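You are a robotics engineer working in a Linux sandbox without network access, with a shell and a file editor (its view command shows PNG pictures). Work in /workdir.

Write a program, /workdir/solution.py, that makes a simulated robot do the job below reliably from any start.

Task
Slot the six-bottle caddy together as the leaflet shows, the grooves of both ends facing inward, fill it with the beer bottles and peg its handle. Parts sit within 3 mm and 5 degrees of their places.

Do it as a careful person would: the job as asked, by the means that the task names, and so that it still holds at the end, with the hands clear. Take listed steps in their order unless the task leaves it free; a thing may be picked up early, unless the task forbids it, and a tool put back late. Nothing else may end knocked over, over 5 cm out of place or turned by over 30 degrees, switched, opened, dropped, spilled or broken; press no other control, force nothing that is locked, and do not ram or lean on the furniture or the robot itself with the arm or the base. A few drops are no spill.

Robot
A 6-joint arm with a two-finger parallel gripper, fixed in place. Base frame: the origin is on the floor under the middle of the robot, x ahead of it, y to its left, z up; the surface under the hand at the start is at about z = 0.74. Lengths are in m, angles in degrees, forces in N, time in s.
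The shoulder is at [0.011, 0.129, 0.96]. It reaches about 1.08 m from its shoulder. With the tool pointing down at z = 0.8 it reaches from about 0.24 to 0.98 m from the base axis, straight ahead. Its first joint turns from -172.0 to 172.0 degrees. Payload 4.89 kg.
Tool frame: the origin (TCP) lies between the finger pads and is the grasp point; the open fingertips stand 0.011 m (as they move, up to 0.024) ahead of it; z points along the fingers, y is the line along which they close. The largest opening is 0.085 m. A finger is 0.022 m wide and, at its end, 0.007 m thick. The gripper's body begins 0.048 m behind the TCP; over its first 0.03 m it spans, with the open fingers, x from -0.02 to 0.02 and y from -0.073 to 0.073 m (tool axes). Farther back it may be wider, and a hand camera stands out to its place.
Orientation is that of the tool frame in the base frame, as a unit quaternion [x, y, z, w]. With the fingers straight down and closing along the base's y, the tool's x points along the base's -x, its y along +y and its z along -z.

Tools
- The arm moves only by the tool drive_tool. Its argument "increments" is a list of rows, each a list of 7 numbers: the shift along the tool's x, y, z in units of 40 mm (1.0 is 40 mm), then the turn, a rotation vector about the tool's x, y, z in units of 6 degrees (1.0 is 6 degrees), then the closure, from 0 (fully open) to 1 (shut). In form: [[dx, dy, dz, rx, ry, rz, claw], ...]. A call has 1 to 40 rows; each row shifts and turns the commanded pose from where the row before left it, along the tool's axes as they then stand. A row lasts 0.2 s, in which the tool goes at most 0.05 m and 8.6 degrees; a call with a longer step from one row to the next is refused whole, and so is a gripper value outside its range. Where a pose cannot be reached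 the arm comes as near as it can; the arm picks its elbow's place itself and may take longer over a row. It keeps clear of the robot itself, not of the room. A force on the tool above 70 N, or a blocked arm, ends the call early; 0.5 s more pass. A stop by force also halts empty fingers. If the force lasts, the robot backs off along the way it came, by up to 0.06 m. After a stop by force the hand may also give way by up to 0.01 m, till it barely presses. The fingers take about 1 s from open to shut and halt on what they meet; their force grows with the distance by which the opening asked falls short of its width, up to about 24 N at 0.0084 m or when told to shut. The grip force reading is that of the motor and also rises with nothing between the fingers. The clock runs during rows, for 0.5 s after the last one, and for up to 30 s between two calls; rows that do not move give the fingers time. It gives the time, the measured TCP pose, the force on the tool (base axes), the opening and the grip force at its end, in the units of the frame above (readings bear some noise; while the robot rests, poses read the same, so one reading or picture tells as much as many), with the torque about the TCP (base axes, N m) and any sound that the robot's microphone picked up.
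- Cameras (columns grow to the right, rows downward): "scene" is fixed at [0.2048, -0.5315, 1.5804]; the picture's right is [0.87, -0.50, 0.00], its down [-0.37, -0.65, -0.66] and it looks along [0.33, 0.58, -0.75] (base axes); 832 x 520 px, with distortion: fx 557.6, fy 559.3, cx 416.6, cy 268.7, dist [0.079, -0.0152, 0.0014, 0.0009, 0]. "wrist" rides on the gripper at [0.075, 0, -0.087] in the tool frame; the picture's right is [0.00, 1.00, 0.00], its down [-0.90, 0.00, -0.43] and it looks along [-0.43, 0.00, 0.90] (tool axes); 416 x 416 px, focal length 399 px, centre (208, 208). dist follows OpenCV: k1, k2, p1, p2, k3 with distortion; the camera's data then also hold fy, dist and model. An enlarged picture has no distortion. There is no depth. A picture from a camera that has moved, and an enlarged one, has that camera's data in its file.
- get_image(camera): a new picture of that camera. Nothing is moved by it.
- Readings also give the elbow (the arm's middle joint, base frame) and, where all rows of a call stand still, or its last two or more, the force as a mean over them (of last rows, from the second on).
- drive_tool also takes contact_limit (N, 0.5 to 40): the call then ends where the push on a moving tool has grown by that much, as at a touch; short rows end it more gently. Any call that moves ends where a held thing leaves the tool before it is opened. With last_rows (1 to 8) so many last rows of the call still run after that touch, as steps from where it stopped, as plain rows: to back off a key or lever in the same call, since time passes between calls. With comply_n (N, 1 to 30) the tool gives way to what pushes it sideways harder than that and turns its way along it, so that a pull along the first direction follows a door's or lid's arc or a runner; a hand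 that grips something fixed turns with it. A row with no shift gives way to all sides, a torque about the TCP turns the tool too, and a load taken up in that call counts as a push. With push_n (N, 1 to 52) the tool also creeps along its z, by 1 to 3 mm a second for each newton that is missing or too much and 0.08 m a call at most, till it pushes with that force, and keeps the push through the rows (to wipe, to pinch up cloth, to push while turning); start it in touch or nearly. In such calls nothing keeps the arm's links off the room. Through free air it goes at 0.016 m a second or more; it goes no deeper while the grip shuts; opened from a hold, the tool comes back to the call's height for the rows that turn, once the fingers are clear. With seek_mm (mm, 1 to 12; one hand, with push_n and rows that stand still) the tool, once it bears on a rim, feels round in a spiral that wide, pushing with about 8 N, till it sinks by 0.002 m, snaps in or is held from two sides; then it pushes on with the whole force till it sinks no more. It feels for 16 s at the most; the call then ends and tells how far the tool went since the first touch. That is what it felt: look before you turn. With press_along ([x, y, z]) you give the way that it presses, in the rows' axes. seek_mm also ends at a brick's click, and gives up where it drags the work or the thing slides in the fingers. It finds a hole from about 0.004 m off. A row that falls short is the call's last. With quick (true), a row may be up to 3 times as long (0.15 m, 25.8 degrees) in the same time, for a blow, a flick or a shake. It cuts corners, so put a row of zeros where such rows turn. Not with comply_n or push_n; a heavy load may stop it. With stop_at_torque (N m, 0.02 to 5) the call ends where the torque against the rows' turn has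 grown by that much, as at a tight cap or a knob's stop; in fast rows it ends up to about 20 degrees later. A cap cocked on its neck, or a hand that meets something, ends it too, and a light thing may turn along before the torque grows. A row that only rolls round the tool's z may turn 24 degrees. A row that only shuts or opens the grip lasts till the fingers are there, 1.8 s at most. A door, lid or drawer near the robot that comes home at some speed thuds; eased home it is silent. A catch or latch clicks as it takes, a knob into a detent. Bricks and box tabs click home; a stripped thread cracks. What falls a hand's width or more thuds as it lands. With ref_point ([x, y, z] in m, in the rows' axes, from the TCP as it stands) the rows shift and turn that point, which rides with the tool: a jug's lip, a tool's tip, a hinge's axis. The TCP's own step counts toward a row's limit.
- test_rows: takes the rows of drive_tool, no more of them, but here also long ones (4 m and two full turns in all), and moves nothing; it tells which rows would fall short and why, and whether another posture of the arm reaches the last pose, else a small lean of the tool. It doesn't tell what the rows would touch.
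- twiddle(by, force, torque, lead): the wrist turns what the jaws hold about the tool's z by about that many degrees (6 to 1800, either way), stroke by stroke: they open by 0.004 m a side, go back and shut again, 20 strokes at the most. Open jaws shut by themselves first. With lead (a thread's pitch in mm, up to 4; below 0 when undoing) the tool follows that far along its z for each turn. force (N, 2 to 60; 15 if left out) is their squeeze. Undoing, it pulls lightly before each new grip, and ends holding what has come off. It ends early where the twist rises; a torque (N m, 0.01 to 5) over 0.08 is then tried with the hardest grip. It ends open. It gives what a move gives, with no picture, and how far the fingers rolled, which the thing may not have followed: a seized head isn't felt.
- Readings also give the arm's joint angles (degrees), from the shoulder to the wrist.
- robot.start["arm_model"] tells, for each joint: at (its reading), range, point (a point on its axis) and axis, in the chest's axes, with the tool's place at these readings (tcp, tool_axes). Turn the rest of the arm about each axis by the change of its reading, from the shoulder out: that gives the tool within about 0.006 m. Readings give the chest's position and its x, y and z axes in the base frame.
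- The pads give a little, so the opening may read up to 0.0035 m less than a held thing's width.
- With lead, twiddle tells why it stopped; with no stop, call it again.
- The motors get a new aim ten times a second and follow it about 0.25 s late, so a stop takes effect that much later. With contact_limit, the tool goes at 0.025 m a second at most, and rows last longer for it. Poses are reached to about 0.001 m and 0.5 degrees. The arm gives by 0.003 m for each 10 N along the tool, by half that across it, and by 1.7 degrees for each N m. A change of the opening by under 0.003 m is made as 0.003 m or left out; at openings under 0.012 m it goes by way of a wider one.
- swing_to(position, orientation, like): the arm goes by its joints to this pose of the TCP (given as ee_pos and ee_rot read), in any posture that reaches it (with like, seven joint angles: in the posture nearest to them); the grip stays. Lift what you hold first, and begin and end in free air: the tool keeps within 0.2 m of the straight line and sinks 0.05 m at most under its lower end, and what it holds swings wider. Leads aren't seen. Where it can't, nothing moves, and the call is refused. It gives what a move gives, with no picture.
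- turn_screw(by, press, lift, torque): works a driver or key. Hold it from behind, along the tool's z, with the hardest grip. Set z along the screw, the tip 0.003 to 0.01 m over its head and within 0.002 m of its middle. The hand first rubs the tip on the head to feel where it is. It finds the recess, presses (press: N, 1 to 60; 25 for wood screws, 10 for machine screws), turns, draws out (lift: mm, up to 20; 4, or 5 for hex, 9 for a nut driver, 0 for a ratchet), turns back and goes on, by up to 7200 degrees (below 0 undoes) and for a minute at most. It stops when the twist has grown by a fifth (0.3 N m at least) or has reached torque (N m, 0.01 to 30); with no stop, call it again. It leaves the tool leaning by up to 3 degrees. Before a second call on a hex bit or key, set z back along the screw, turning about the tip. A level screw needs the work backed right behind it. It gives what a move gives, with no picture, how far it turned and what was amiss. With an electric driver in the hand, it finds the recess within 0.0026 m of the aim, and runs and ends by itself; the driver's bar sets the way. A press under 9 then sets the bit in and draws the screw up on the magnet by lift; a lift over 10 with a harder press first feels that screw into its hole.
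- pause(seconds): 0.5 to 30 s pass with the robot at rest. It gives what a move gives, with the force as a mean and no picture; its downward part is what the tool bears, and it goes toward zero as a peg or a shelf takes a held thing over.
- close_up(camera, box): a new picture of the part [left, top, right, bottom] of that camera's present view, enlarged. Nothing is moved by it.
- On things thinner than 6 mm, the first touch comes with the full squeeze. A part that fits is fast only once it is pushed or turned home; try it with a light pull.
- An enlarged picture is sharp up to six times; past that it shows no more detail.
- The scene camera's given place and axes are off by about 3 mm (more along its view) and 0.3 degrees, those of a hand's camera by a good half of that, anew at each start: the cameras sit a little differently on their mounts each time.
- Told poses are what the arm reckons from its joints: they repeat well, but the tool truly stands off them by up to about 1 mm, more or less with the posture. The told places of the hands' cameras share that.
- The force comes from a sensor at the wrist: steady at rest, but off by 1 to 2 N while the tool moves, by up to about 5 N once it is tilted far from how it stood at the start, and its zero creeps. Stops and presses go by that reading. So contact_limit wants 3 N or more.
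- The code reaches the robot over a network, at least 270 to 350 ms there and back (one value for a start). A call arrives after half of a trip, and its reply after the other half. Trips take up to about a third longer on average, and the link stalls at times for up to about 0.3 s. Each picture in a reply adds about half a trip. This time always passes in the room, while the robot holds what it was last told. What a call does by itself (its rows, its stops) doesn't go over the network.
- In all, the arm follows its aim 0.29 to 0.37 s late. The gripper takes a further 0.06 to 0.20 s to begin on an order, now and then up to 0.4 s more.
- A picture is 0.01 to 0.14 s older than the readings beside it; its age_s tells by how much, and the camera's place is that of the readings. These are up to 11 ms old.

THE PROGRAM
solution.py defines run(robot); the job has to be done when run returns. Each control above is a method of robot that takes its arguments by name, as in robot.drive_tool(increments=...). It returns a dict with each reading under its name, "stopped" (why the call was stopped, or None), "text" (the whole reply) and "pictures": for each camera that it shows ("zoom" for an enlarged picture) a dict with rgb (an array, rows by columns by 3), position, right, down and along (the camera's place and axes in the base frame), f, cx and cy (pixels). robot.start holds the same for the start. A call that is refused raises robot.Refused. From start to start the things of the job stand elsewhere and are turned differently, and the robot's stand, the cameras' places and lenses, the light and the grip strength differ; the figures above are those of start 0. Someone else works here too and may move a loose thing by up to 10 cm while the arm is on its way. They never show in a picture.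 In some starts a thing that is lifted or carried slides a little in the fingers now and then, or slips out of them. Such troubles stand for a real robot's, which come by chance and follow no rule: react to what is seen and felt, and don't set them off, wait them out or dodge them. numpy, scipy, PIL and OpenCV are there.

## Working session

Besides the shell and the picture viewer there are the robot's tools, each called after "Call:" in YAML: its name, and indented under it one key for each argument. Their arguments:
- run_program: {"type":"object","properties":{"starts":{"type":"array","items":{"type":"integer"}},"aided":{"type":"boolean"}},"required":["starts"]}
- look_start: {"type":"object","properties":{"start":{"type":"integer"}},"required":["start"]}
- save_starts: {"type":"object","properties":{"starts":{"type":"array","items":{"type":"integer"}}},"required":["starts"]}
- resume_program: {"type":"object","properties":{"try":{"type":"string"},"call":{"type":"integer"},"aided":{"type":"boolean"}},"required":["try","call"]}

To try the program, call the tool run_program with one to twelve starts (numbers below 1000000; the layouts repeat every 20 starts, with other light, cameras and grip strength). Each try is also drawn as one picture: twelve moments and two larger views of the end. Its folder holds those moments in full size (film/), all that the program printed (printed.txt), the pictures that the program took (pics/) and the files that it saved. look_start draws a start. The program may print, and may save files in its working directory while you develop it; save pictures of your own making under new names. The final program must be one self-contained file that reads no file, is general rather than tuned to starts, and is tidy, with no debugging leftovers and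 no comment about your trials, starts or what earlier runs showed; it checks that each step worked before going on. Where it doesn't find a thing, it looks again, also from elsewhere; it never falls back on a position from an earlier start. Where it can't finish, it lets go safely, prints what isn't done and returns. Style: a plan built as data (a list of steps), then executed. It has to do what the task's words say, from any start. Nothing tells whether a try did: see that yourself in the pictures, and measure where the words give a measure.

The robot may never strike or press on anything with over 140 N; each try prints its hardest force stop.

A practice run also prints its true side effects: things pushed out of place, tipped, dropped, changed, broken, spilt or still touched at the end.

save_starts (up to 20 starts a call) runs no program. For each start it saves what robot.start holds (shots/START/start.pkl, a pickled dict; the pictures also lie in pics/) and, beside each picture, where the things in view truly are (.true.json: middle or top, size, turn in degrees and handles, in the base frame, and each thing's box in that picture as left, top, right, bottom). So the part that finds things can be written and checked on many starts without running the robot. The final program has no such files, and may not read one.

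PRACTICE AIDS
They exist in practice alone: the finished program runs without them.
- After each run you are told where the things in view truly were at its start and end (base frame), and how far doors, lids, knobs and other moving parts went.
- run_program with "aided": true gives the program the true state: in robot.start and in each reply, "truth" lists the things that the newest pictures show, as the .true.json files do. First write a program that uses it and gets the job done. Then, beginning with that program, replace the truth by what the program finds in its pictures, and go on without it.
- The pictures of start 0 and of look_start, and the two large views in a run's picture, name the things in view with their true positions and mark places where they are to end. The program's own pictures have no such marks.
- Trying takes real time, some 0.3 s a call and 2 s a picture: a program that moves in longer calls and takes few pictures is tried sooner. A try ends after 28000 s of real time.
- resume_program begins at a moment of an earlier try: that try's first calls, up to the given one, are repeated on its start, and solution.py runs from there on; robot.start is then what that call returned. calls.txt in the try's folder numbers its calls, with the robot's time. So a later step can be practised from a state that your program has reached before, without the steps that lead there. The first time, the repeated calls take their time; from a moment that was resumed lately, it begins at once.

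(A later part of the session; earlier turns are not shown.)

Call:
run_program:
  starts: [134,136,139,143,144,145,146,147,148,149,150,151]
  aided: false

```text
start 134: the program ran to its end; ended at 2048 s after 940 calls; force stops 0; side effects: none; picture: runs/051_start134/film.png
truly, at the start (base frame, m): caddy floor middle [0.701, 0.119, 0.749], turned -89.0 degrees; caddy end middle [0.711, 0.556, 0.854], turned -92.0 degrees; handle peg middle [0.585, -0.098, 0.766], turned 92.0 degrees; caddy end middle [0.701, -0.298, 0.854], turned 92.0 degrees; handle peg middle [0.685, -0.095, 0.766], turned 92.0 degrees; maple slat middle [0.691, 0.472, 0.765], turned -2.0 degrees; maple slat middle [0.688, 0.37, 0.765], turned -2.0 degrees; red slat middle [0.692, 0.506, 0.765], turned -2.0 degrees; red slat middle [0.689, 0.404, 0.765], turned -2.0 degrees; maple slat middle [0.687, 0.336, 0.765], turned -2.0 degrees; maple slat middle [0.69, 0.438, 0.765], turned -2.0 degrees; long divider middle [0.511, 0.443, 0.784], turned -92.0 degrees; short divider middle [0.557, 0.515, 0.781], turned -92.0 degrees; short divider middle [0.553, 0.369, 0.781], turned -92.0 degrees; small beer bottle middle [0.537, -0.16, 0.837], turned -148.0 degrees; small beer bottle middle [0.637, -0.156, 0.837], turned -123.0 degrees
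truly, at the end (base frame, m): caddy floor middle [0.703, 0.12, 0.749], turned -89.0 degrees; caddy end middle [0.702, 0.222, 0.852], turned -89.0 degrees; handle peg middle [0.585, -0.098, 0.766], turned 92.0 degrees; caddy end middle [0.705, 0.018, 0.852], turned 91.0 degrees; handle peg middle [0.685, -0.095, 0.766], turned 92.0 degrees; maple slat middle [0.769, 0.121, 0.828], turned -89.0 degrees; red slat middle [0.638, 0.119, 0.8], turned -89.0 degrees; maple slat middle [0.637, 0.119, 0.828], turned -89.0 degrees; maple slat middle [0.638, 0.119, 0.772], turned -89.0 degrees; long divider middle [0.704, 0.12, 0.785], turned 91.0 degrees; short divider middle [0.704, 0.086, 0.788], turned -179.0 degrees; short divider middle [0.704, 0.154, 0.788], turned -179.0 degrees; small beer bottle middle [0.671, 0.053, 0.841], turned -179.0 degrees; small beer bottle middle [0.67, 0.12, 0.841], turned -94.0 degrees; small beer bottle middle [0.669, 0.187, 0.841], turned -9.0 degrees; small beer bottle middle [0.739, 0.053, 0.841], turned 16.0 degrees
19 630 the handle and the ends do not sit in their places
19 667 the handle and the ends do not sit in their places
19 705 the handle and the ends do not sit in their places
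19 742 the handle and the ends do not sit in their places
19 781 the handle and the ends do not sit in their places
19 818 the handle and the ends do not sit in their places
19 856 the handle and the ends do not sit in their places
19 897 the handle and the ends do not sit in their places
gave up 19 the handle and the ends do not sit in their places

start 136: the program ran to its end; ended at 1471 s after 718 calls; force stops 0; side effects: none; picture: runs/051_start136/film.png
truly, at the start (base frame, m): caddy floor middle [0.71, 0.183, 0.749], turned -93.0 degrees; caddy end middle [0.736, 0.604, 0.854], turned -96.0 degrees; handle peg middle [0.607, -0.043, 0.766], turned 91.0 degrees; caddy end middle [0.722, -0.244, 0.854], turned 91.0 degrees; handle peg middle [0.707, -0.04, 0.766], turned 91.0 degrees; maple slat middle [0.71, 0.523, 0.765], turned -6.0 degrees; maple slat middle [0.699, 0.421, 0.765], turned -6.0 degrees; red slat middle [0.713, 0.556, 0.765], turned -6.0 degrees; red slat middle [0.702, 0.455, 0.765], turned -6.0 degrees; maple slat middle [0.695, 0.387, 0.765], turned -6.0 degrees; maple slat middle [0.706, 0.489, 0.765], turned -6.0 degrees; long divider middle [0.528, 0.508, 0.784], turned -96.0 degrees; short divider middle [0.58, 0.576, 0.781], turned -96.0 degrees; short divider middle [0.564, 0.431, 0.781], turned -96.0 degrees; small beer bottle middle [0.558, -0.104, 0.837], turned -149.0 degrees; small beer bottle middle [0.658, -0.101, 0.837], turned -124.0 degrees
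truly, at the end (base frame, m): caddy floor middle [0.712, 0.186, 0.749], turned -94.0 degrees; caddy end middle [0.705, 0.084, 0.852], turned 86.0 degrees; handle peg middle [0.704, 0.069, 0.952], turned 132.0 degrees; caddy end middle [0.718, 0.288, 0.852], turned -94.0 degrees; handle peg middle [0.718, 0.302, 0.952], turned 101.0 degrees; maple slat middle [0.778, 0.182, 0.772], turned 86.0 degrees; maple slat middle [0.778, 0.182, 0.828], turned 86.0 degrees; red slat middle [0.778, 0.182, 0.8], turned 86.0 degrees; red slat middle [0.646, 0.191, 0.8], turned 86.0 degrees; maple slat middle [0.646, 0.19, 0.828], turned 86.0 degrees; maple slat middle [0.646, 0.191, 0.772], turned 86.0 degrees; long divider middle [0.712, 0.186, 0.785], turned -94.0 degrees; short divider middle [0.709, 0.153, 0.788], turned -4.0 degrees; short divider middle [0.714, 0.219, 0.788], turned 176.0 degrees; small beer bottle middle [0.674, 0.12, 0.841], turned 176.0 degrees; small beer bottle middle [0.678, 0.187, 0.841], turned -99.0 degrees
done

start 139: the program ran to its end; ended at 1580 s after 759 calls; force stops 0; side effects: none; picture: runs/051_start139/film.png
truly, at the start (base frame, m): caddy floor middle [0.661, 0.138, 0.749], turned -92.0 degrees; caddy end middle [0.679, 0.558, 0.854], turned -90.0 degrees; handle peg middle [0.545, -0.108, 0.766], turned 98.0 degrees; caddy end middle [0.683, -0.295, 0.854], turned 98.0 degrees; handle peg middle [0.644, -0.094, 0.766], turned 98.0 degrees; maple slat middle [0.66, 0.474, 0.765], turned 0.0 degrees; maple slat middle [0.66, 0.372, 0.765], turned 0.0 degrees; red slat middle [0.66, 0.508, 0.765], turned 0.0 degrees; red slat middle [0.66, 0.406, 0.765], turned 0.0 degrees; maple slat middle [0.66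, 0.338, 0.765], turned 0.0 degrees; maple slat middle [0.66, 0.44, 0.765], turned 0.0 degrees; long divider middle [0.481, 0.441, 0.784], turned -90.0 degrees; short divider middle [0.525, 0.514, 0.781], turned -90.0 degrees; short divider middle [0.525, 0.368, 0.781], turned -90.0 degrees; small beer bottle middle [0.504, -0.175, 0.837], turned -142.0 degrees; small beer bottle middle [0.603, -0.161, 0.837], turned -117.0 degrees
truly, at the end (base frame, m): caddy floor middle [0.662, 0.14, 0.749], turned -93.0 degrees; caddy end middle [0.666, 0.242, 0.852], turned -93.0 degrees; handle peg middle [0.656, 0.024, 0.952], turned 133.0 degrees; caddy end middle [0.657, 0.038, 0.852], turned 87.0 degrees; handle peg middle [0.666, 0.257, 0.952], turned 104.0 degrees; maple slat middle [0.728, 0.137, 0.772], turned 87.0 degrees; maple slat middle [0.727, 0.137, 0.828], turned 87.0 degrees; red slat middle [0.728, 0.137, 0.8], turned 87.0 degrees; red slat middle [0.596, 0.143, 0.8], turned 87.0 degrees; maple slat middle [0.596, 0.143, 0.828], turned 87.0 degrees; maple slat middle [0.596, 0.143, 0.772], turned 87.0 degrees; long divider middle [0.662, 0.14, 0.785], turned 87.0 degrees; short divider middle [0.66, 0.106, 0.788], turned 177.0 degrees; short divider middle [0.664, 0.173, 0.788], turned 177.0 degrees; small beer bottle middle [0.625, 0.075, 0.841], turned -153.0 degrees; small beer bottle middle [0.629, 0.141, 0.841], turned -97.0 degrees
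17 510 the bottle slipped out of the fingers
done

start 143: the program ran to its end; ended at 1531 s after 780 calls; force stops 0; side effects: none; picture: runs/051_start143/film.png
truly, at the start (base frame, m): caddy floor middle [0.653, 0.07, 0.749], turned -164.0 degrees; caddy end middle [0.704, 0.507, 0.854], turned -94.0 degrees; handle peg middle [0.572, -0.14, 0.766], turned 92.0 degrees; caddy end middle [0.688, -0.341, 0.854], turned 92.0 degrees; handle peg middle [0.672, -0.137, 0.766], turned 92.0 degrees; maple slat middle [0.68, 0.424, 0.765], turned -4.0 degrees; maple slat middle [0.673, 0.323, 0.765], turned -4.0 degrees; red slat middle [0.683, 0.458, 0.765], turned -4.0 degrees; red slat middle [0.675, 0.356, 0.765], turned -4.0 degrees; maple slat middle [0.671, 0.289, 0.765], turned -4.0 degrees; maple slat middle [0.678, 0.39, 0.765], turned -4.0 degrees; long divider middle [0.499, 0.403, 0.784], turned -94.0 degrees; short divider middle [0.549, 0.473, 0.781], turned -94.0 degrees; short divider middle [0.538, 0.327, 0.781], turned -94.0 degrees; small beer bottle middle [0.523, -0.201, 0.837], turned -148.0 degrees; small beer bottle middle [0.623, -0.198, 0.837], turned -123.0 degrees
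truly, at the end (base frame, m): caddy floor middle [0.654, 0.068, 0.749], turned -164.0 degrees; caddy end middle [0.753, 0.097, 0.852], turned -164.0 degrees; handle peg middle [0.541, 0.035, 0.952], turned 114.0 degrees; caddy end middle [0.556, 0.039, 0.852], turned 16.0 degrees; handle peg middle [0.766, 0.101, 0.952], turned 32.0 degrees; maple slat middle [0.673, 0.005, 0.772], turned 16.0 degrees; maple slat middle [0.674, 0.005, 0.828], turned 16.0 degrees; red slat middle [0.673, 0.005, 0.8], turned 16.0 degrees; red slat middle [0.636, 0.131, 0.8], turned 16.0 degrees; maple slat middle [0.637, 0.131, 0.828], turned 16.0 degrees; maple slat middle [0.636, 0.131, 0.772], turned 16.0 degrees; long divider middle [0.654, 0.068, 0.785], turned -164.0 degrees; short divider middle [0.623, 0.058, 0.788], turned 107.0 degrees; short divider middle [0.687, 0.077, 0.788], turned 106.0 degrees; small beer bottle middle [0.58, 0.08, 0.841], turned -103.0 degrees; small beer bottle middle [0.645, 0.1, 0.841], turned -109.0 degrees
13 440 the bottle slipped out of the fingers
done

start 144: the program ran to its end; ended at 1492 s after 736 calls; force stops 0; side effects: none; picture: runs/051_start144/film.png
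truly, at the start (base frame, m): caddy floor middle [0.748, 0.14, 0.749], turned -88.0 degrees; caddy end middle [0.773, 0.559, 0.854], turned -91.0 degrees; handle peg middle [0.61, -0.356, 0.746], turned 178.0 degrees; caddy end middle [0.776, -0.299, 0.854], turned 87.0 degrees; handle peg middle [0.776, -0.095, 0.766], turned 87.0 degrees; maple slat middle [0.754, 0.476, 0.765], turned -1.0 degrees; maple slat middle [0.752, 0.374, 0.765], turned -1.0 degrees; red slat middle [0.754, 0.51, 0.765], turned -1.0 degrees; red slat middle [0.753, 0.408, 0.765], turned -1.0 degrees; maple slat middle [0.752, 0.34, 0.765], turned -1.0 degrees; maple slat middle [0.753, 0.442, 0.765], turned -1.0 degrees; long divider middle [0.574, 0.444, 0.784], turned -91.0 degrees; short divider middle [0.619, 0.516, 0.781], turned -91.0 degrees; short divider middle [0.617, 0.37, 0.781], turned -91.0 degrees; small beer bottle middle [0.623, -0.147, 0.837], turned -153.0 degrees; small beer bottle middle [0.723, -0.152, 0.837], turned -128.0 degrees
truly, at the end (base frame, m): caddy floor middle [0.747, 0.142, 0.749], turned -87.0 degrees; caddy end middle [0.753, 0.04, 0.852], turned 93.0 degrees; handle peg middle [0.754, 0.026, 0.952], turned 83.0 degrees; caddy end middle [0.741, 0.245, 0.852], turned -87.0 degrees; handle peg middle [0.741, 0.26, 0.952], turned 108.0 degrees; maple slat middle [0.813, 0.145, 0.828], turned -87.0 degrees; red slat middle [0.682, 0.138, 0.8], turned -87.0 degrees; maple slat middle [0.681, 0.138, 0.828], turned -87.0 degrees; maple slat middle [0.681, 0.139, 0.772], turned -87.0 degrees; short divider middle [0.749, 0.109, 0.788], turned -177.0 degrees; short divider middle [0.746, 0.176, 0.788], turned -177.0 degrees; small beer bottle middle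 [0.716, 0.074, 0.841], turned -177.0 degrees; small beer bottle middle [0.713, 0.14, 0.841], turned -92.0 degrees; small beer bottle middle [0.71, 0.207, 0.841], turned -7.0 degrees; small beer bottle middle [0.785, 0.077, 0.841], turned 19.0 degrees; small beer bottle middle [0.78, 0.144, 0.841], turned -17.0 degrees
21 685 the peg is not where it was
done

start 145: the program ran to its end; ended at 1449 s after 703 calls; force stops 0; side effects: none; picture: runs/051_start145/film.png
truly, at the start (base frame, m): caddy floor middle [0.758, 0.101, 0.749], turned 2.0 degrees; caddy end middle [0.82, 0.503, 0.854], turned -95.0 degrees; handle peg middle [0.631, -0.149, 0.766], turned 96.0 degrees; caddy end middle [0.762, -0.34, 0.854], turned 96.0 degrees; handle peg middle [0.884, -0.269, 0.762], turned 107.0 degrees; maple slat middle [0.794, 0.421, 0.765], turned -5.0 degrees; maple slat middle [0.785, 0.319, 0.765], turned -5.0 degrees; red slat middle [0.797, 0.454, 0.765], turned -5.0 degrees; red slat middle [0.788, 0.353, 0.765], turned -5.0 degrees; maple slat middle [0.781, 0.285, 0.765], turned -5.0 degrees; maple slat middle [0.791, 0.387, 0.765], turned -5.0 degrees; long divider middle [0.613, 0.403, 0.784], turned -95.0 degrees; short divider middle [0.663, 0.472, 0.781], turned -95.0 degrees; short divider middle [0.65, 0.326, 0.781], turned -95.0 degrees; small beer bottle middle [0.588, -0.214, 0.837], turned -144.0 degrees; small beer bottle middle [0.687, -0.203, 0.837], turned -119.0 degrees
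truly, at the end (base frame, m): caddy floor middle [0.759, 0.1, 0.749], turned 1.0 degrees; caddy end middle [0.657, 0.098, 0.852], turned 1.0 degrees; handle peg middle [0.643, 0.098, 0.952], turned 122.0 degrees; caddy end middle [0.861, 0.102, 0.852], turned -179.0 degrees; handle peg middle [0.876, 0.103, 0.952], turned 25.0 degrees; maple slat middle [0.76, 0.034, 0.772], turned 1.0 degrees; maple slat middle [0.761, 0.034, 0.828], turned 1.0 degrees; red slat middle [0.761, 0.034, 0.8], turned 1.0 degrees; red slat middle [0.759, 0.166, 0.8], turned 1.0 degrees; maple slat middle [0.758, 0.166, 0.828], turned 1.0 degrees; maple slat middle [0.759, 0.166, 0.772], turned 1.0 degrees; long divider middle [0.759, 0.1, 0.785], turned -179.0 degrees; short divider middle [0.726, 0.1, 0.788], turned -89.0 degrees; short divider middle [0.793, 0.101, 0.788], turned -89.0 degrees; small beer bottle middle [0.691, 0.132, 0.841], turned -120.0 degrees; small beer bottle middle [0.759, 0.133, 0.841], turned -94.0 degrees
20 635 the peg is not where it was
done

start 146: the program ran to its end; ended at 1668 s after 849 calls; force stops 0; side effects: none; picture: runs/051_start146/film.png
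truly, at the start (base frame, m): caddy floor middle [0.612, 0.13, 0.749], turned -93.0 degrees; caddy end middle [0.661, 0.552, 0.854], turned -94.0 degrees; handle peg middle [0.522, -0.082, 0.766], turned 90.0 degrees; caddy end middle [0.632, -0.286, 0.854], turned 90.0 degrees; handle peg middle [0.474, -0.314, 0.762], turned -68.0 degrees; maple slat middle [0.638, 0.47, 0.765], turned -4.0 degrees; maple slat middle [0.631, 0.368, 0.765], turned -4.0 degrees; red slat middle [0.64, 0.503, 0.765], turned -4.0 degrees; red slat middle [0.633, 0.402, 0.765], turned -4.0 degrees; maple slat middle [0.629, 0.334, 0.765], turned -4.0 degrees; maple slat middle [0.636, 0.436, 0.765], turned -4.0 degrees; long divider middle [0.457, 0.447, 0.784], turned -94.0 degrees; short divider middle [0.505, 0.517, 0.781], turned -94.0 degrees; short divider middle [0.496, 0.371, 0.781], turned -94.0 degrees; small beer bottle middle [0.472, -0.142, 0.837], turned -150.0 degrees; small beer bottle middle [0.572, -0.142, 0.837], turned -125.0 degrees
truly, at the end (base frame, m): caddy floor middle [0.611, 0.131, 0.749], turned -93.0 degrees; caddy end middle [0.616, 0.233, 0.852], turned -93.0 degrees; handle peg middle [0.605, 0.014, 0.952], turned 134.0 degrees; caddy end middle [0.607, 0.028, 0.852], turned 87.0 degrees; handle peg middle [0.616, 0.248, 0.952], turned -31.0 degrees; maple slat middle [0.677, 0.127, 0.828], turned 87.0 degrees; red slat middle [0.546, 0.133, 0.8], turned 87.0 degrees; maple slat middle [0.546, 0.133, 0.828], turned 87.0 degrees; maple slat middle [0.546, 0.134, 0.772], turned 87.0 degrees; long divider middle [0.611, 0.131, 0.785], turned -93.0 degrees; short divider middle [0.61, 0.098, 0.788], turned 177.0 degrees; short divider middle [0.613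, 0.165, 0.788], turned 177.0 degrees; small beer bottle middle [0.575, 0.066, 0.841], turned 179.0 degrees; small beer bottle middle [0.578, 0.133, 0.841], turned -97.0 degrees; small beer bottle middle [0.581, 0.2, 0.841], turned -12.0 degrees; small beer bottle middle [0.642, 0.062, 0.841], turned 12.0 degrees
20 666 the peg is not where it was
20 798 the peg does not go in
done

start 147: the program ran to its end; ended at 950 s after 381 calls; force stops 0; side effects: none; picture: runs/051_start147/film.png
truly, at the start (base frame, m): caddy floor middle [0.642, 0.18, 0.749], turned -99.0 degrees; caddy end middle [0.711, 0.601, 0.854], turned -95.0 degrees; handle peg middle [0.563, -0.045, 0.766], turned 90.0 degrees; caddy end middle [0.672, -0.249, 0.854], turned 90.0 degrees; handle peg middle [0.663, -0.045, 0.766], turned 90.0 degrees; maple slat middle [0.686, 0.519, 0.765], turned -5.0 degrees; maple slat middle [0.677, 0.417, 0.765], turned -5.0 degrees; red slat middle [0.689, 0.553, 0.765], turned -5.0 degrees; red slat middle [0.68, 0.451, 0.765], turned -5.0 degrees; maple slat middle [0.674, 0.383, 0.765], turned -5.0 degrees; maple slat middle [0.683, 0.485, 0.765], turned -5.0 degrees; long divider middle [0.504, 0.501, 0.784], turned -95.0 degrees; short divider middle [0.555, 0.57, 0.781], turned -95.0 degrees; short divider middle [0.542, 0.424, 0.781], turned -95.0 degrees; small beer bottle middle [0.512, -0.105, 0.837], turned -150.0 degrees; small beer bottle middle [0.612, -0.105, 0.837], turned -125.0 degrees
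truly, at the end (base frame, m): caddy floor middle [0.642, 0.18, 0.749], turned -99.0 degrees; caddy end middle [0.626, 0.079, 0.852], turned 81.0 degrees; handle peg middle [0.563, -0.045, 0.766], turned 90.0 degrees; caddy end middle [0.658, 0.282, 0.852], turned -99.0 degrees; handle peg middle [0.663, -0.045, 0.766], turned 90.0 degrees; maple slat middle [0.707, 0.171, 0.772], turned 81.0 degrees; maple slat middle [0.664, 0.402, 0.763], turned -5.0 degrees; red slat middle [0.707, 0.17, 0.8], turned 81.0 degrees; red slat middle [0.577, 0.192, 0.8], turned 81.0 degrees; maple slat middle [0.707, 0.171, 0.828], turned 81.0 degrees; maple slat middle [0.577, 0.192, 0.772], turned 81.0 degrees; long divider middle [0.504, 0.501, 0.784], turned -95.0 degrees; short divider middle [0.555, 0.57, 0.781], turned -95.0 degrees; short divider middle [0.542, 0.424, 0.781], turned -95.0 degrees; small beer bottle middle [0.512, -0.105, 0.837], turned -150.0 degrees; small beer bottle middle [0.612, -0.105, 0.837], turned -125.0 degrees
0 22 the caddy's floor has moved
5 194 the red slat slipped out of the fingers
7 270 the maple slat slipped out of the fingers
7 291 the maple slat slipped out of the fingers
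8 375 no way to bring the maple slat to its place
gave up 8 the maple slat can't be taken as it lies

start 148: the program ran to its end; ended at 1358 s after 715 calls; force stops 0; side effects: none; picture: runs/051_start148/film.png
truly, at the start (base frame, m): caddy floor middle [0.705, 0.06, 0.749], turned -169.0 degrees; caddy end middle [0.742, 0.513, 0.854], turned -88.0 degrees; handle peg middle [0.637, -0.142, 0.766], turned 89.0 degrees; caddy end middle [0.745, -0.346, 0.854], turned 89.0 degrees; handle peg middle [0.737, -0.142, 0.766], turned 89.0 degrees; maple slat middle [0.727, 0.429, 0.765], turned 2.0 degrees; maple slat middle [0.731, 0.327, 0.765], turned 2.0 degrees; red slat middle [0.726, 0.463, 0.765], turned 2.0 degrees; red slat middle [0.73, 0.361, 0.765], turned 2.0 degrees; maple slat middle [0.732, 0.293, 0.765], turned 2.0 degrees; maple slat middle [0.728, 0.395, 0.765], turned 2.0 degrees; long divider middle [0.55, 0.388, 0.784], turned -88.0 degrees; short divider middle [0.591, 0.462, 0.781], turned -88.0 degrees; short divider middle [0.596, 0.316, 0.781], turned -88.0 degrees; small beer bottle middle [0.586, -0.201, 0.837], turned -151.0 degrees; small beer bottle middle [0.686, -0.202, 0.837], turned -126.0 degrees
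truly, at the end (base frame, m): caddy floor middle [0.705, 0.062, 0.749], turned -170.0 degrees; caddy end middle [0.806, 0.08, 0.852], turned -170.0 degrees; handle peg middle [0.589, 0.04, 0.952], turned 105.0 degrees; caddy end middle [0.604, 0.043, 0.852], turned 10.0 degrees; handle peg middle [0.819, 0.083, 0.952], turned 25.0 degrees; maple slat middle [0.717, -0.003, 0.772], turned 10.0 degrees; maple slat middle [0.717, -0.003, 0.828], turned 10.0 degrees; red slat middle [0.717, -0.003, 0.8], turned 10.0 degrees; red slat middle [0.694, 0.127, 0.8], turned 10.0 degrees; maple slat middle [0.694, 0.127, 0.828], turned 10.0 degrees; maple slat middle [0.694, 0.126, 0.772], turned 10.0 degrees; long divider middle [0.705, 0.062, 0.785], turned -170.0 degrees; short divider middle [0.672, 0.056, 0.788], turned -80.0 degrees; short divider middle [0.738, 0.068, 0.788], turned 100.0 degrees; small beer bottle middle [0.632, 0.082, 0.841], turned -109.0 degrees; small beer bottle middle [0.699, 0.095, 0.841], turned -85.0 degrees
done

start 149: the program ran to its end; ended at 1677 s after 863 calls; force stops 0; side effects: none; picture: runs/051_start149/film.png
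truly, at the start (base frame, m): caddy floor middle [0.738, 0.189, 0.749], turned -92.0 degrees; caddy end middle [0.782, 0.608, 0.854], turned -90.0 degrees; handle peg middle [0.639, -0.036, 0.766], turned 91.0 degrees; caddy end middle [0.753, -0.238, 0.854], turned 91.0 degrees; handle peg middle [0.739, -0.035, 0.766], turned 91.0 degrees; maple slat middle [0.764, 0.524, 0.765], turned 0.0 degrees; maple slat middle [0.764, 0.422, 0.765], turned 0.0 degrees; red slat middle [0.764, 0.558, 0.765], turned 0.0 degrees; red slat middle [0.764, 0.456, 0.765], turned 0.0 degrees; maple slat middle [0.764, 0.388, 0.765], turned 0.0 degrees; maple slat middle [0.764, 0.49, 0.765], turned 0.0 degrees; long divider middle [0.585, 0.49, 0.784], turned -90.0 degrees; short divider middle [0.629, 0.563, 0.781], turned -90.0 degrees; short divider middle [0.629, 0.417, 0.781], turned -90.0 degrees; small beer bottle middle [0.59, -0.097, 0.837], turned -149.0 degrees; small beer bottle middle [0.69, -0.095, 0.837], turned -124.0 degrees
truly, at the end (base frame, m): caddy floor middle [0.728, 0.187, 0.749], turned -90.0 degrees; caddy end middle [0.728, 0.084, 0.852], turned 90.0 degrees; handle peg middle [0.728, 0.069, 0.952], turned 136.0 degrees; caddy end middle [0.728, 0.289, 0.852], turned -90.0 degrees; handle peg middle [0.728, 0.303, 0.952], turned 105.0 degrees; maple slat middle [0.794, 0.187, 0.828], turned 90.0 degrees; red slat middle [0.662, 0.187, 0.8], turned 90.0 degrees; maple slat middle [0.662, 0.187, 0.828], turned 90.0 degrees; maple slat middle [0.662, 0.187, 0.772], turned 90.0 degrees; long divider middle [0.728, 0.187, 0.785], turned -90.0 degrees; short divider middle [0.727, 0.154, 0.788], turned 0.0 degrees; short divider middle [0.727, 0.221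, 0.788], turned 180.0 degrees; small beer bottle middle [0.693, 0.119, 0.841], turned 180.0 degrees; small beer bottle middle [0.694, 0.188, 0.841], turned -99.0 degrees; small beer bottle middle [0.694, 0.254, 0.841], turned -3.0 degrees; small beer bottle middle [0.761, 0.12, 0.841], turned 15.0 degrees
8 270 the maple slat slipped out of the fingers
11 461 the short divider does not go in
done

start 150: the program ran to its end; ended at 1452 s after 710 calls; force stops 0; side effects: none; picture: runs/051_start150/film.png
truly, at the start (base frame, m): caddy floor middle [0.75, 0.134, 0.749], turned -98.0 degrees; caddy end middle [0.732, 0.558, 0.854], turned -90.0 degrees; handle peg middle [0.609, -0.091, 0.766], turned 89.0 degrees; caddy end middle [0.716, -0.297, 0.854], turned 89.0 degrees; handle peg middle [0.709, -0.093, 0.766], turned 89.0 degrees; maple slat middle [0.714, 0.474, 0.765], turned 0.0 degrees; maple slat middle [0.714, 0.372, 0.765], turned 0.0 degrees; red slat middle [0.714, 0.508, 0.765], turned 0.0 degrees; red slat middle [0.714, 0.406, 0.765], turned 0.0 degrees; maple slat middle [0.714, 0.338, 0.765], turned 0.0 degrees; maple slat middle [0.714, 0.44, 0.765], turned 0.0 degrees; long divider middle [0.535, 0.44, 0.784], turned -90.0 degrees; short divider middle [0.579, 0.513, 0.781], turned -90.0 degrees; short divider middle [0.579, 0.367, 0.781], turned -90.0 degrees; small beer bottle middle [0.558, -0.151, 0.837], turned -151.0 degrees; small beer bottle middle [0.658, -0.152, 0.837], turned -126.0 degrees
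truly, at the end (base frame, m): caddy floor middle [0.751, 0.134, 0.749], turned -98.0 degrees; caddy end middle [0.737, 0.033, 0.852], turned 83.0 degrees; handle peg middle [0.736, 0.017, 0.952], turned 128.0 degrees; caddy end middle [0.764, 0.236, 0.852], turned -98.0 degrees; handle peg middle [0.765, 0.249, 0.952], turned 98.0 degrees; maple slat middle [0.816, 0.127, 0.828], turned 82.0 degrees; red slat middle [0.686, 0.144, 0.8], turned 83.0 degrees; maple slat middle [0.685, 0.144, 0.828], turned 83.0 degrees; maple slat middle [0.686, 0.143, 0.772], turned -97.0 degrees; short divider middle [0.747, 0.1, 0.788], turned 173.0 degrees; small beer bottle middle [0.709, 0.072, 0.841], turned 172.0 degrees; small beer bottle middle [0.717, 0.137, 0.841], turned -102.0 degrees; small beer bottle middle [0.726, 0.204, 0.841], turned -17.0 degrees; small beer bottle middle [0.776, 0.063, 0.841], turned 7.0 degrees; small beer bottle middle [0.784, 0.128, 0.841], turned -28.0 degrees; oak handle bar middle [0.75, 0.133, 0.936], turned 83.0 degrees
done

start 151: the program ran to its end; ended at 1697 s after 792 calls; force stops 0; side effects: none; picture: runs/051_start151/film.png
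truly, at the start (base frame, m): caddy floor middle [0.76, 0.034, 0.749], turned -95.0 degrees; caddy end middle [0.782, 0.458, 0.854], turned -90.0 degrees; handle peg middle [0.793, -0.413, 0.762], turned -49.0 degrees; caddy end middle [0.782, -0.386, 0.854], turned 90.0 degrees; handle peg middle [0.596, -0.447, 0.746], turned 9.0 degrees; maple slat middle [0.764, 0.374, 0.765], turned 0.0 degrees; maple slat middle [0.764, 0.272, 0.765], turned 0.0 degrees; red slat middle [0.764, 0.408, 0.765], turned 0.0 degrees; red slat middle [0.764, 0.306, 0.765], turned 0.0 degrees; maple slat middle [0.764, 0.238, 0.765], turned 0.0 degrees; maple slat middle [0.764, 0.34, 0.765], turned 0.0 degrees; long divider middle [0.585, 0.34, 0.784], turned -90.0 degrees; short divider middle [0.629, 0.413, 0.781], turned -90.0 degrees; short divider middle [0.629, 0.267, 0.781], turned -90.0 degrees; small beer bottle middle [0.622, -0.242, 0.837], turned -150.0 degrees; small beer bottle middle [0.722, -0.242, 0.837], turned -125.0 degrees
truly, at the end (base frame, m): caddy floor middle [0.762, 0.034, 0.749], turned -96.0 degrees; caddy end middle [0.773, 0.137, 0.852], turned -96.0 degrees; handle peg middle [0.856, 0.161, 0.747], turned -106.0 degrees; caddy end middle [0.751, -0.067, 0.852], turned 84.0 degrees; handle peg middle [0.749, -0.082, 0.952], turned 94.0 degrees; red slat middle [0.697, 0.042, 0.8], turned -96.0 degrees; maple slat middle [0.696, 0.042, 0.828], turned -96.0 degrees; maple slat middle [0.697, 0.042, 0.772], turned -96.0 degrees; short divider middle [0.759, 0.002, 0.788], turned 174.0 degrees; short divider middle [0.765, 0.069, 0.788], turned 174.0 degrees; small beer bottle middle [0.721, -0.028, 0.841], turned 173.0 degrees; small beer bottle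 middle [0.729, 0.038, 0.841], turned -101.0 degrees; small beer bottle middle [0.736, 0.105, 0.841], turned -16.0 degrees; small beer bottle middle [0.789, -0.036, 0.841], turned 9.0 degrees; small beer bottle middle [0.795, 0.031, 0.841], turned -26.0 degrees; small beer bottle middle [0.802, 0.098, 0.841], turned -61.0 degrees
11 326 the short divider slipped out of the fingers
11 347 no way to bring the short divider to its place
20 681 the peg is not where it was
21 737 the peg is not where it was
done
```

```bash
cd /workdir; awk '/^STEP 19/{p=1} p' runs/051_start134/log.txt | grep -E "STEP|holes|handle|TROUBLE|feel|advance" | cut -c1-200 | head -24; echo; grep -hE "^  handle" runs/051_*/log.txt | cut -c1-170 | grep -v "^$" | tail -22
```

```text
STEP 19 handle, second end call 575 real 1219 cpu 106
  handle [577, 579, 581] [-98.52   0.23   0.38   0.08  -0.22   0.72] [0.51 0.61 0.67] [0.02 2.03]
  advance 39.0 -> 38.7
  feel [] level 34.0 left 15.4 miss [-15.38   0.27   0.27] felt [0. 0. 0. 0. 0. 0.]
  advance 0.0 -> 0.8
  holes [3.48 4.1 ] [[-0.82 -0.4   1.26]]
  holes [ 0.87 -0.18] [[0.05 0.07 0.54]]
  handle [624, 626, 628] [-0.92  1.57  4.6   0.04 -2.14  0.14] [0.63 0.68 0.63] [ 0.02 -0.36]
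  holes [0.61 0.85] [-0.65  1.36  3.84  0.04 -2.16  0.19]
TROUBLE 630 Trouble('the handle and the ends do not sit in their places')
  handle [635, 637, 639] [-1.13  1.33  3.48  0.07 -1.96  0.14] [0.67 0.67 0.59] [ 0.15 -0.61]
  advance 0.0 -> -1.9
  holes [ 0.48 -0.25] [[1.78 0.43 7.46]]
  handle [661, 663, 665] [-1.75  1.03  3.78  0.07 -2.18  0.09] [0.67 0.45 0.63] [ 0.49 -0.61]
  holes [0.69 0.53] [-1.54  0.85  3.86  0.07 -2.18  0.15]
TROUBLE 667 Trouble('the handle and the ends do not sit in their places')
  handle [672, 674, 676] [-1.86  0.72  3.85  0.07 -2.17  0.13] [0.7  0.62 0.63] [ 0.57 -0.52]
  advance 0.0 -> -0.8
  holes [ 0.48 -0.65] [[ 1.03 -0.68  8.68]]
  handle [699, 701, 703] [-2.53  1.06  4.81  0.05 -2.39  0.34] [0.73 0.57 0.62] [ 1.21 -0.7 ]
  holes [1.7  0.33] [-2.86  0.69  4.29  0.04 -2.34  0.38]
TROUBLE 705 Trouble('the handle and the ends do not sit in their places')
  handle [710, 712, 714] [-2.55  0.5   4.53  0.09 -2.3   0.19] [0.68 0.6  0.63] [ 1.22 -0.82]
  advance 0.0 -> 0.2

  handle [902, 904, 906] [-3.62  0.41  4.26  0.07 -2.24  0.32] [0.7  0.6  0.63] [ 0.33 -0.66]
  handle [931, 933, 935] [-3.39  0.61  4.28  0.09 -2.19  0.24] [0.69 0.66 0.63] [ 0.67 -0.64]
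  handle [608, 610, 612] [-94.24   0.18  -0.5    0.13   5.21   0.09] [0.96 0.94 0.94] [-0.39  0.27]
  handle [650, 652, 654] [-1.2   0.27  0.92  0.12 -0.23  0.01] [0.88 0.9  0.94] [-0.37  0.11]
  handle [592, 594, 596] [-99.48   0.03  -0.13  -0.01   0.76  -0.1 ] [0.75 0.88 0.77] [0.52 5.47]
  handle [684, 686, 688] [-0.32  0.36  1.16  0.05 -0.48 -0.1 ] [0.66 0.85 0.73] [0.14 0.01]
  handle [659, 661, 663] [-97.86  -0.1    1.26  -0.01  -0.62   0.3 ] [0.92 0.76 0.79] [0.14 2.64]
  handle [723, 725, 727] [-2.04 -0.19  1.58 -0.01 -0.3  -0.11] [0.93 0.87 0.89] [-0.44  1.29]
  handle [613, 615, 617] [-100.36    0.52    0.19   -0.14   -0.02   -0.22] [0.95 0.96 0.77] [0.02 0.36]
  handle [650, 652, 654] [-0.42  0.24  0.37 -0.13 -0.11 -0.07] [0.9  0.85 0.87] [-0.1   0.19]
  handle [583, 585, 587] [-101.3     0.51    0.81   -0.15    0.27   -0.15] [0.74 0.67 0.72] [-0.06  0.2 ]
  handle [625, 627, 629] [-1.52 -0.09  0.06 -0.01 -0.25  0.14] [0.7  0.63 0.66] [-0.44  0.04]
  handle [606, 608, 610] [-100.84   -0.29    0.34    0.06   -0.17    0.33] [0.74 0.88 0.79] [ 0.17 -0.02]
  handle [655, 657, 659] [-0.53  0.29  2.16  0.09 -0.76 -0.  ] [0.87 0.93 0.66] [-1.71 -0.2 ]
  handle [609, 611, 613] [-102.5     0.56    0.4    -0.13   -0.37    0.2 ] [0.9  0.77 0.8 ] [-0.27  3.04]
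  handle [655, 657, 659] [-1.64 -0.57  0.89  0.01 -0.47 -0.31] [0.88 0.68 0.74] [-0.44  1.49]
  handle [756, 758, 760] [-101.02    0.36    0.      0.08    0.32    0.31] [0.98 0.92 0.92] [0.16 5.28]
  handle [800, 802, 804] [-1.53 -0.79  0.16  0.19  0.11  0.07] [0.94 0.89 0.77] [-0.04  0.33]
  handle [611, 613, 615] [-103.21    0.74    0.09    0.21    0.19    0.06] [0.97 0.95 0.89] [0.65 2.3 ]
  handle [650, 652, 654] [-2.14  0.6   0.96  0.06 -0.21 -0.14] [0.92 0.88 0.84] [-0.06  0.56]
  handle [629, 631, 633] [-101.4    -0.81    0.17    0.05    0.12    0.1 ] [0.7  0.63 0.69] [0.2  5.21]
  handle [671, 673, 675] [-0.59 -0.29  2.43  0.14 -1.01  0.17] [0.7  0.76 0.7 ] [0.16 0.21]
```

```bash
cd /workdir; awk '/^STEP 21/{p=1} p' runs/051_start151/log.txt | cut -c1-330 | tail -42
```

```text
   d748 t1578 r16 [ 627.4 -182.2 1034.3] F [ 0.5 -0.3 -1.4] M [-0.01 -0.   -0.  ] w27.8    
   d750 t1587 r20 [ 942.4 -282.5  901. ] F [ 0.2 -1.4 -0.9] M [-0.07  0.    0.01] w27.8    
   d752 t1593 r23 [ 536.7 -119.  1034.5] F [ 0.6 -0.4 -1.4] M [-0.02 -0.01  0.  ] w27.8    
   d754 t1599 r8 [ 679.   -61.3 1034.4] F [-0.4 -0.8 -1.7] M [-0.05 -0.01  0.  ] w27.8    
   d756 t1608 r18 [ 668.  -152.5  919.2] F [ 0.1 -1.1 -1.5] M [-0.05  0.01  0.02] w27.8    
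   d758 t1614 r20 [ 636.8 -109.8  913.4] F [ 0.2 -1.4 -2. ] M [-0.03  0.01  0.02] w27.8    
  confirm [757, 759] [ 706.35 -107.93  783.79    0.      0.     23.  ] [0.62 0.72] 0.37
   d760 t1619 r17 [ 478.  -259.4 1034.4] F [ 0.6 -0.5 -1.4] M [-0.01 -0.    0.01] w27.8    
   d762 t1626 r19 [ 594.  -451.8  912.3] F [ 0.5 -0.7 -1.2] M [-0.02 -0.01  0.01] w27.8    
   d764 t1634 r32 [ 593.5 -446.9  912.3] F [ 0.5 -0.7 -1. ] M [-0.03 -0.    0.  ] w27.8    
  confirm [763, 765] [ 598.53 -467.75  746.6    63.04   73.06  -63.04] [0.95 0.92] 0.90
  choose [ 598.53 -467.75  746.6 ] grip [1] roll 17
   d766 t1641 r23 [ 602.9 -501.6  796.9] F [-0.2 -0.1 -1. ] M [-0.11  0.01 -0.02] w27.8    
  fit [767] [-0.76 -0.51 -0.05  0.    0.   -0.14] sup [0.91] [62] 0.0s
   d768 t1645 r9 [ 598.5 -470.3  765.2] F [ 0.1 -0.1 -1.5] M [-0.12 -0.   -0.01] w27.8 {'contact_limit': 6}   
  fit [769] [-0.02 -0.25 -0.08  0.    0.    0.13] sup [0.94] [64] 0.0s
   d770 t1647 r1 [ 598.4 -470.6  765.5] F [ 0.2 -0.4 -0.4] M [ 0.    0.02 -0.01] w12.9    
   d771 t1649 r7 [ 598.5 -470.4  790.8] F [-0.1 -0.4 -2.1] M [-0.13 -0.   -0.04] w12.9    
   d773 t1658 r38 [ 745.2 -143.4 1054. ] F [-0.1 -0.2 -1.8] M [-0.12 -0.03 -0.05] w12.9    
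   d774 t1660 r5 [ 752.2 -103.6 1043.5] F [-0.1  0.3 -1.2] M [-0.12 -0.01 -0.03] w12.9    
  fit [775, 776] [ 1.71 -0.85  0.04 -0.01  0.04  0.31] [ 0.04  0.02  0.   -0.    0.08  0.03] [-0.09  0.31 -0.   -0.11 -0.64 -0.04] [-0.07  0.51 -0.04  0.02 -0.15 -0.01] sup [0.65 0.82 0.84 0.6  0.83 0.91 0.86 0.44] [200 397  91  89  81 231  39   6] 0.4s
  fit [775, 776] [ 1.69 -0.89  0.07 -0.01  0.04  0.31] [ 0.05  0.03  0.   -0.    0.13  0.03] [-0.09  0.32 -0.   -0.12 -0.66 -0.04] [-0.14  0.51 -0.09  0.01 -0.15 -0.01] sup [0.63 0.83 0.82 0.66 0.83 0.91 0.83 0.56] [200 397  91  89  81 231  39   6] 0.6s
   d777 t1666 r11 [ 746.6 -103.6 1007.2] F [ 0.4 -0.6 -1.4] M [-0.13 -0.   -0.02] w12.9    
  fit [778, 779] [-0.4   0.35  0.34  0.02  0.01 -0.19] [ 0.02  0.04 -0.   -0.    0.05  0.01] [ 0.03 -0.01  0.01  0.03  0.05  0.02] [ 0.51 -0.62  0.03  0.    0.01  0.32] [ 0.05 -0.3  -0.25 -0.01 -0.17  0.  ] sup [0.58 0.77 0.   0.72 0.74 0.95 0.84 0.   0.85 0.  ] [ 45 299   2  33 127 128  80   0  36   0] 0.4s
  fit [778, 779] [-0.4   0.36  0.35  0.02  0.01 -0.18] [ 0.02  0.04  0.   -0.    0.05  0.01] [ 0.03 -0.01  0.01  0.03  0.04  0.02] [ 0.53 -0.62  0.03  0.    0.01  0.32] [ 0.05 -0.29 -0.24 -0.01 -0.16  0.  ] sup [0.56 0.78 0.17 0.69 0.74 0.95 0.84 0.   0.85 0.  ] [ 45 299   3  33 131 128  80   0  38   0] 0.6s
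   d780 t1671 r6 [ 748.  -101.6  996.4] F [-0.3 -0.3 -1.7] M [-0.13  0.01 -0.04] w12.9    
   d781 t1673 r4 [ 747.2 -102.4  996.2] F [-0.1 -0.2 -1.8] M [-0.13  0.01 -0.03] w12.9    
  align 781 [-0.04  0.16 -0.04]
   d782 t1675 r2 [ 746.8 -102.4  988.2] F [-0.1 -0.4 -1.6] M [-0.12 -0.01 -0.02] w12.9    
   d783 t1676 r2 [ 747.1 -102.4  982.4] F [ 0.  -0.4 -1.7] M [-0.12 -0.   -0.01] w12.9    
  feel [] level 15.5 left 6.7 miss [-0.25  0.15  6.68] felt [0. 0. 0. 0. 0. 0.]
   d784 t1678 r8 [ 747.2 -102.9  976.6] F [ 0.1 -0.9  0.3] M [ 0.11 -0.04 -0.05] w12.9 {'contact_limit': 12} stopped in row 8: the force on the tool changed by as much a {'stopped in row 8': "the force on the tool changed by as much as was asked; the commanded pose now lies on the row's line, as far along as the tool got"} 
  advance 0.0 -> 0.9
   d785 t1680 r1 [ 746.2 -102.4  975.7] F [ 0.  -0.7 -1.7] M [-0.13  0.01 -0.02] w28.1    
   d786 t1682 r6 [ 743.1 -134.5 1007. ] F [-0.1 -0.3 -2.3] M [-0.13  0.03 -0.03] w28.1    
  fit [787, 788] [-0.46 -0.08  0.59 -0.    0.02 -0.1 ] [ 0.   -0.02  0.    0.01 -0.01 -0.  ] [-0.03 -0.21 -0.01  0.07 -0.15 -0.01] [ 0.75  0.18  0.1  -0.    0.   -0.  ] sup [0.57 0.82 0.73 0.55 0.82 0.89 0.86 0.  ] [ 98 273  41   8 163 102  48   0] 0.4s
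  fit [787, 788] [-0.39 -0.08  0.59  0.    0.01 -0.12] [ 0.   -0.03  0.    0.01 -0.01 -0.  ] [-0.02 -0.2  -0.    0.07 -0.16 -0.04] [ 0.73  0.2   0.11 -0.    0.   -0.  ] sup [0.55 0.83 0.73 0.55 0.82 0.89 0.86 0.  ] [ 98 273  41   8 163 102  48   0] 0.5s
  placed [ 0.07  0.3   0.09 -0.    0.   -0.  ] floor [761.48  35.28 758.84  -0.02   0.01  83.84]
END call 788 real 1679 cpu 189
   d789 t1686 r1 [ 743.2 -134.5 1007. ] F [-0.1 -0.3 -2.5] M [-0.14  0.02 -0.04] w28.1    
   d790 t1695 r38 [ 405.7  242.  1149. ] F [ 0.8 -0.1 -1.5] M [-0.02 -0.   -0.  ] w28.1    
   d791 t1696 r3 [ 380.5  249.3 1148.7] F [ 0.6 -0.8 -1.2] M [-0.02 -0.01  0.01] w28.1    
```

```bash
cd /workdir && ls && ls runs | head -50 && wc -l src/*.py && cat src/h_plan.py
```

```text
__pycache__
dev
pics
runs
shots
solution.py
src
src_030
src_031
src_034
src_035
src_036
src_045
src_049
src_old1
src_v1
start0
view
050_start132
050_start134
050_start136
050_start139
050_start140
050_start143
051_start134
051_start136
051_start139
051_start143
051_start144
051_start145
051_start146
051_start147
051_start148
051_start149
051_start150
051_start151
   73 src/a_geometry.py
  211 src/b_shapes.py
  317 src/c_vision.py
  162 src/d_arm.py
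  107 src/e_room.py
  111 src/f_parts.py
  369 src/g1_site.py
  498 src/g2_job.py
   55 src/h_plan.py
 1903 total
# ---------------------------------------------------------------- the plan

# The leaflet stands behind the caddy and leans back; this wedge, placed by the caddy's floor, holds it.
LEAFLET = Shape().solid([(x, y, z) for y in about(230) for x, z in ((145, 0), (400, 0), (210, 250), (400, 250))])


def slats(kind, layer):
    return [(kind.name, Job.place, kind, pose(0, y, 28 * layer), [(SHOULDER - 28 * (layer - 1), (0.9, 0.55, FREE))])
            for y in about(GROOVE_Y)]


PLAN = [
    ("find the parts", Job.survey),
    *[("end", Job.place, ENDS, pose(x, 0, 0, yaw), [(TENON, (0.55, 0.9, FREE))]) for x, yaw in ((END_X, 180), (-END_X, 0))],
    *slats(MAPLE, 1), *slats(RED, 2), *slats(MAPLE, 3),
    ("long divider", Job.place, LONG, pose(0, 0, 60), [(END_TOP + 6, (3, FREE, FREE)), (6, (0.7, 0.5, FREE), 1, True)]),
    *[("short divider", Job.place, SHORT, pose(x, 0, 60, 90), [(84, (1.1, FREE, FREE)), (30, (0.75, 0.75, FREE))])
      for x in about(NOTCH_X)],
    *[("bottle", Job.place, BOTTLES, pose(x, y, 166), [(165, (3, 3, FREE)), (84, (2.5, 2.5, FREE)), (3, (1, 1, FREE))])
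      for x in (2 * NOTCH_X, 0, -2 * NOTCH_X) for y in about(NOTCH_X)],
    ("handle, first end", Job.start_handle, (END_X + 6 + HANDLE_HALF, (FREE, 0.7, 0.8), 9)),
    ("handle, second end", Job.finish_handle, (HANDLE_HALF - END_X + 6, (FREE, 0.7, 0.8), 9)),
    *[("peg", Job.peg, outward, (15.5, (0.55, 0.55, FREE))) for outward in (1, -1)],
]


def carry_out(job, action, arguments):
    """Tries a step a few times; gives what stood in its way, if it can't be done."""
    trouble = None
    for _ in range(9):
        try:
            if trouble:
                job.recover(trouble)
            return action(job, *arguments)
        except (Trouble, job.arm.robot.Refused) as new:
            trouble = new
            if isinstance(trouble, Lost):
                break
    return trouble


def run(robot):
    job = Job(robot)
    for done, (_, action, *arguments) in enumerate(PLAN):
        trouble = carry_out(job, action, arguments)
        if trouble:
            print(f"Stopped: {trouble}. Not done: {', '.join(name for name, *_ in PLAN[done:])}.")
            break
    else:
        print("The caddy is built, filled and pegged.")
    try:
        job.recover(None)
        job.withdraw()
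    except (Trouble, robot.Refused) as trouble:
        print(f"The hand could not withdraw: {trouble}.")
```

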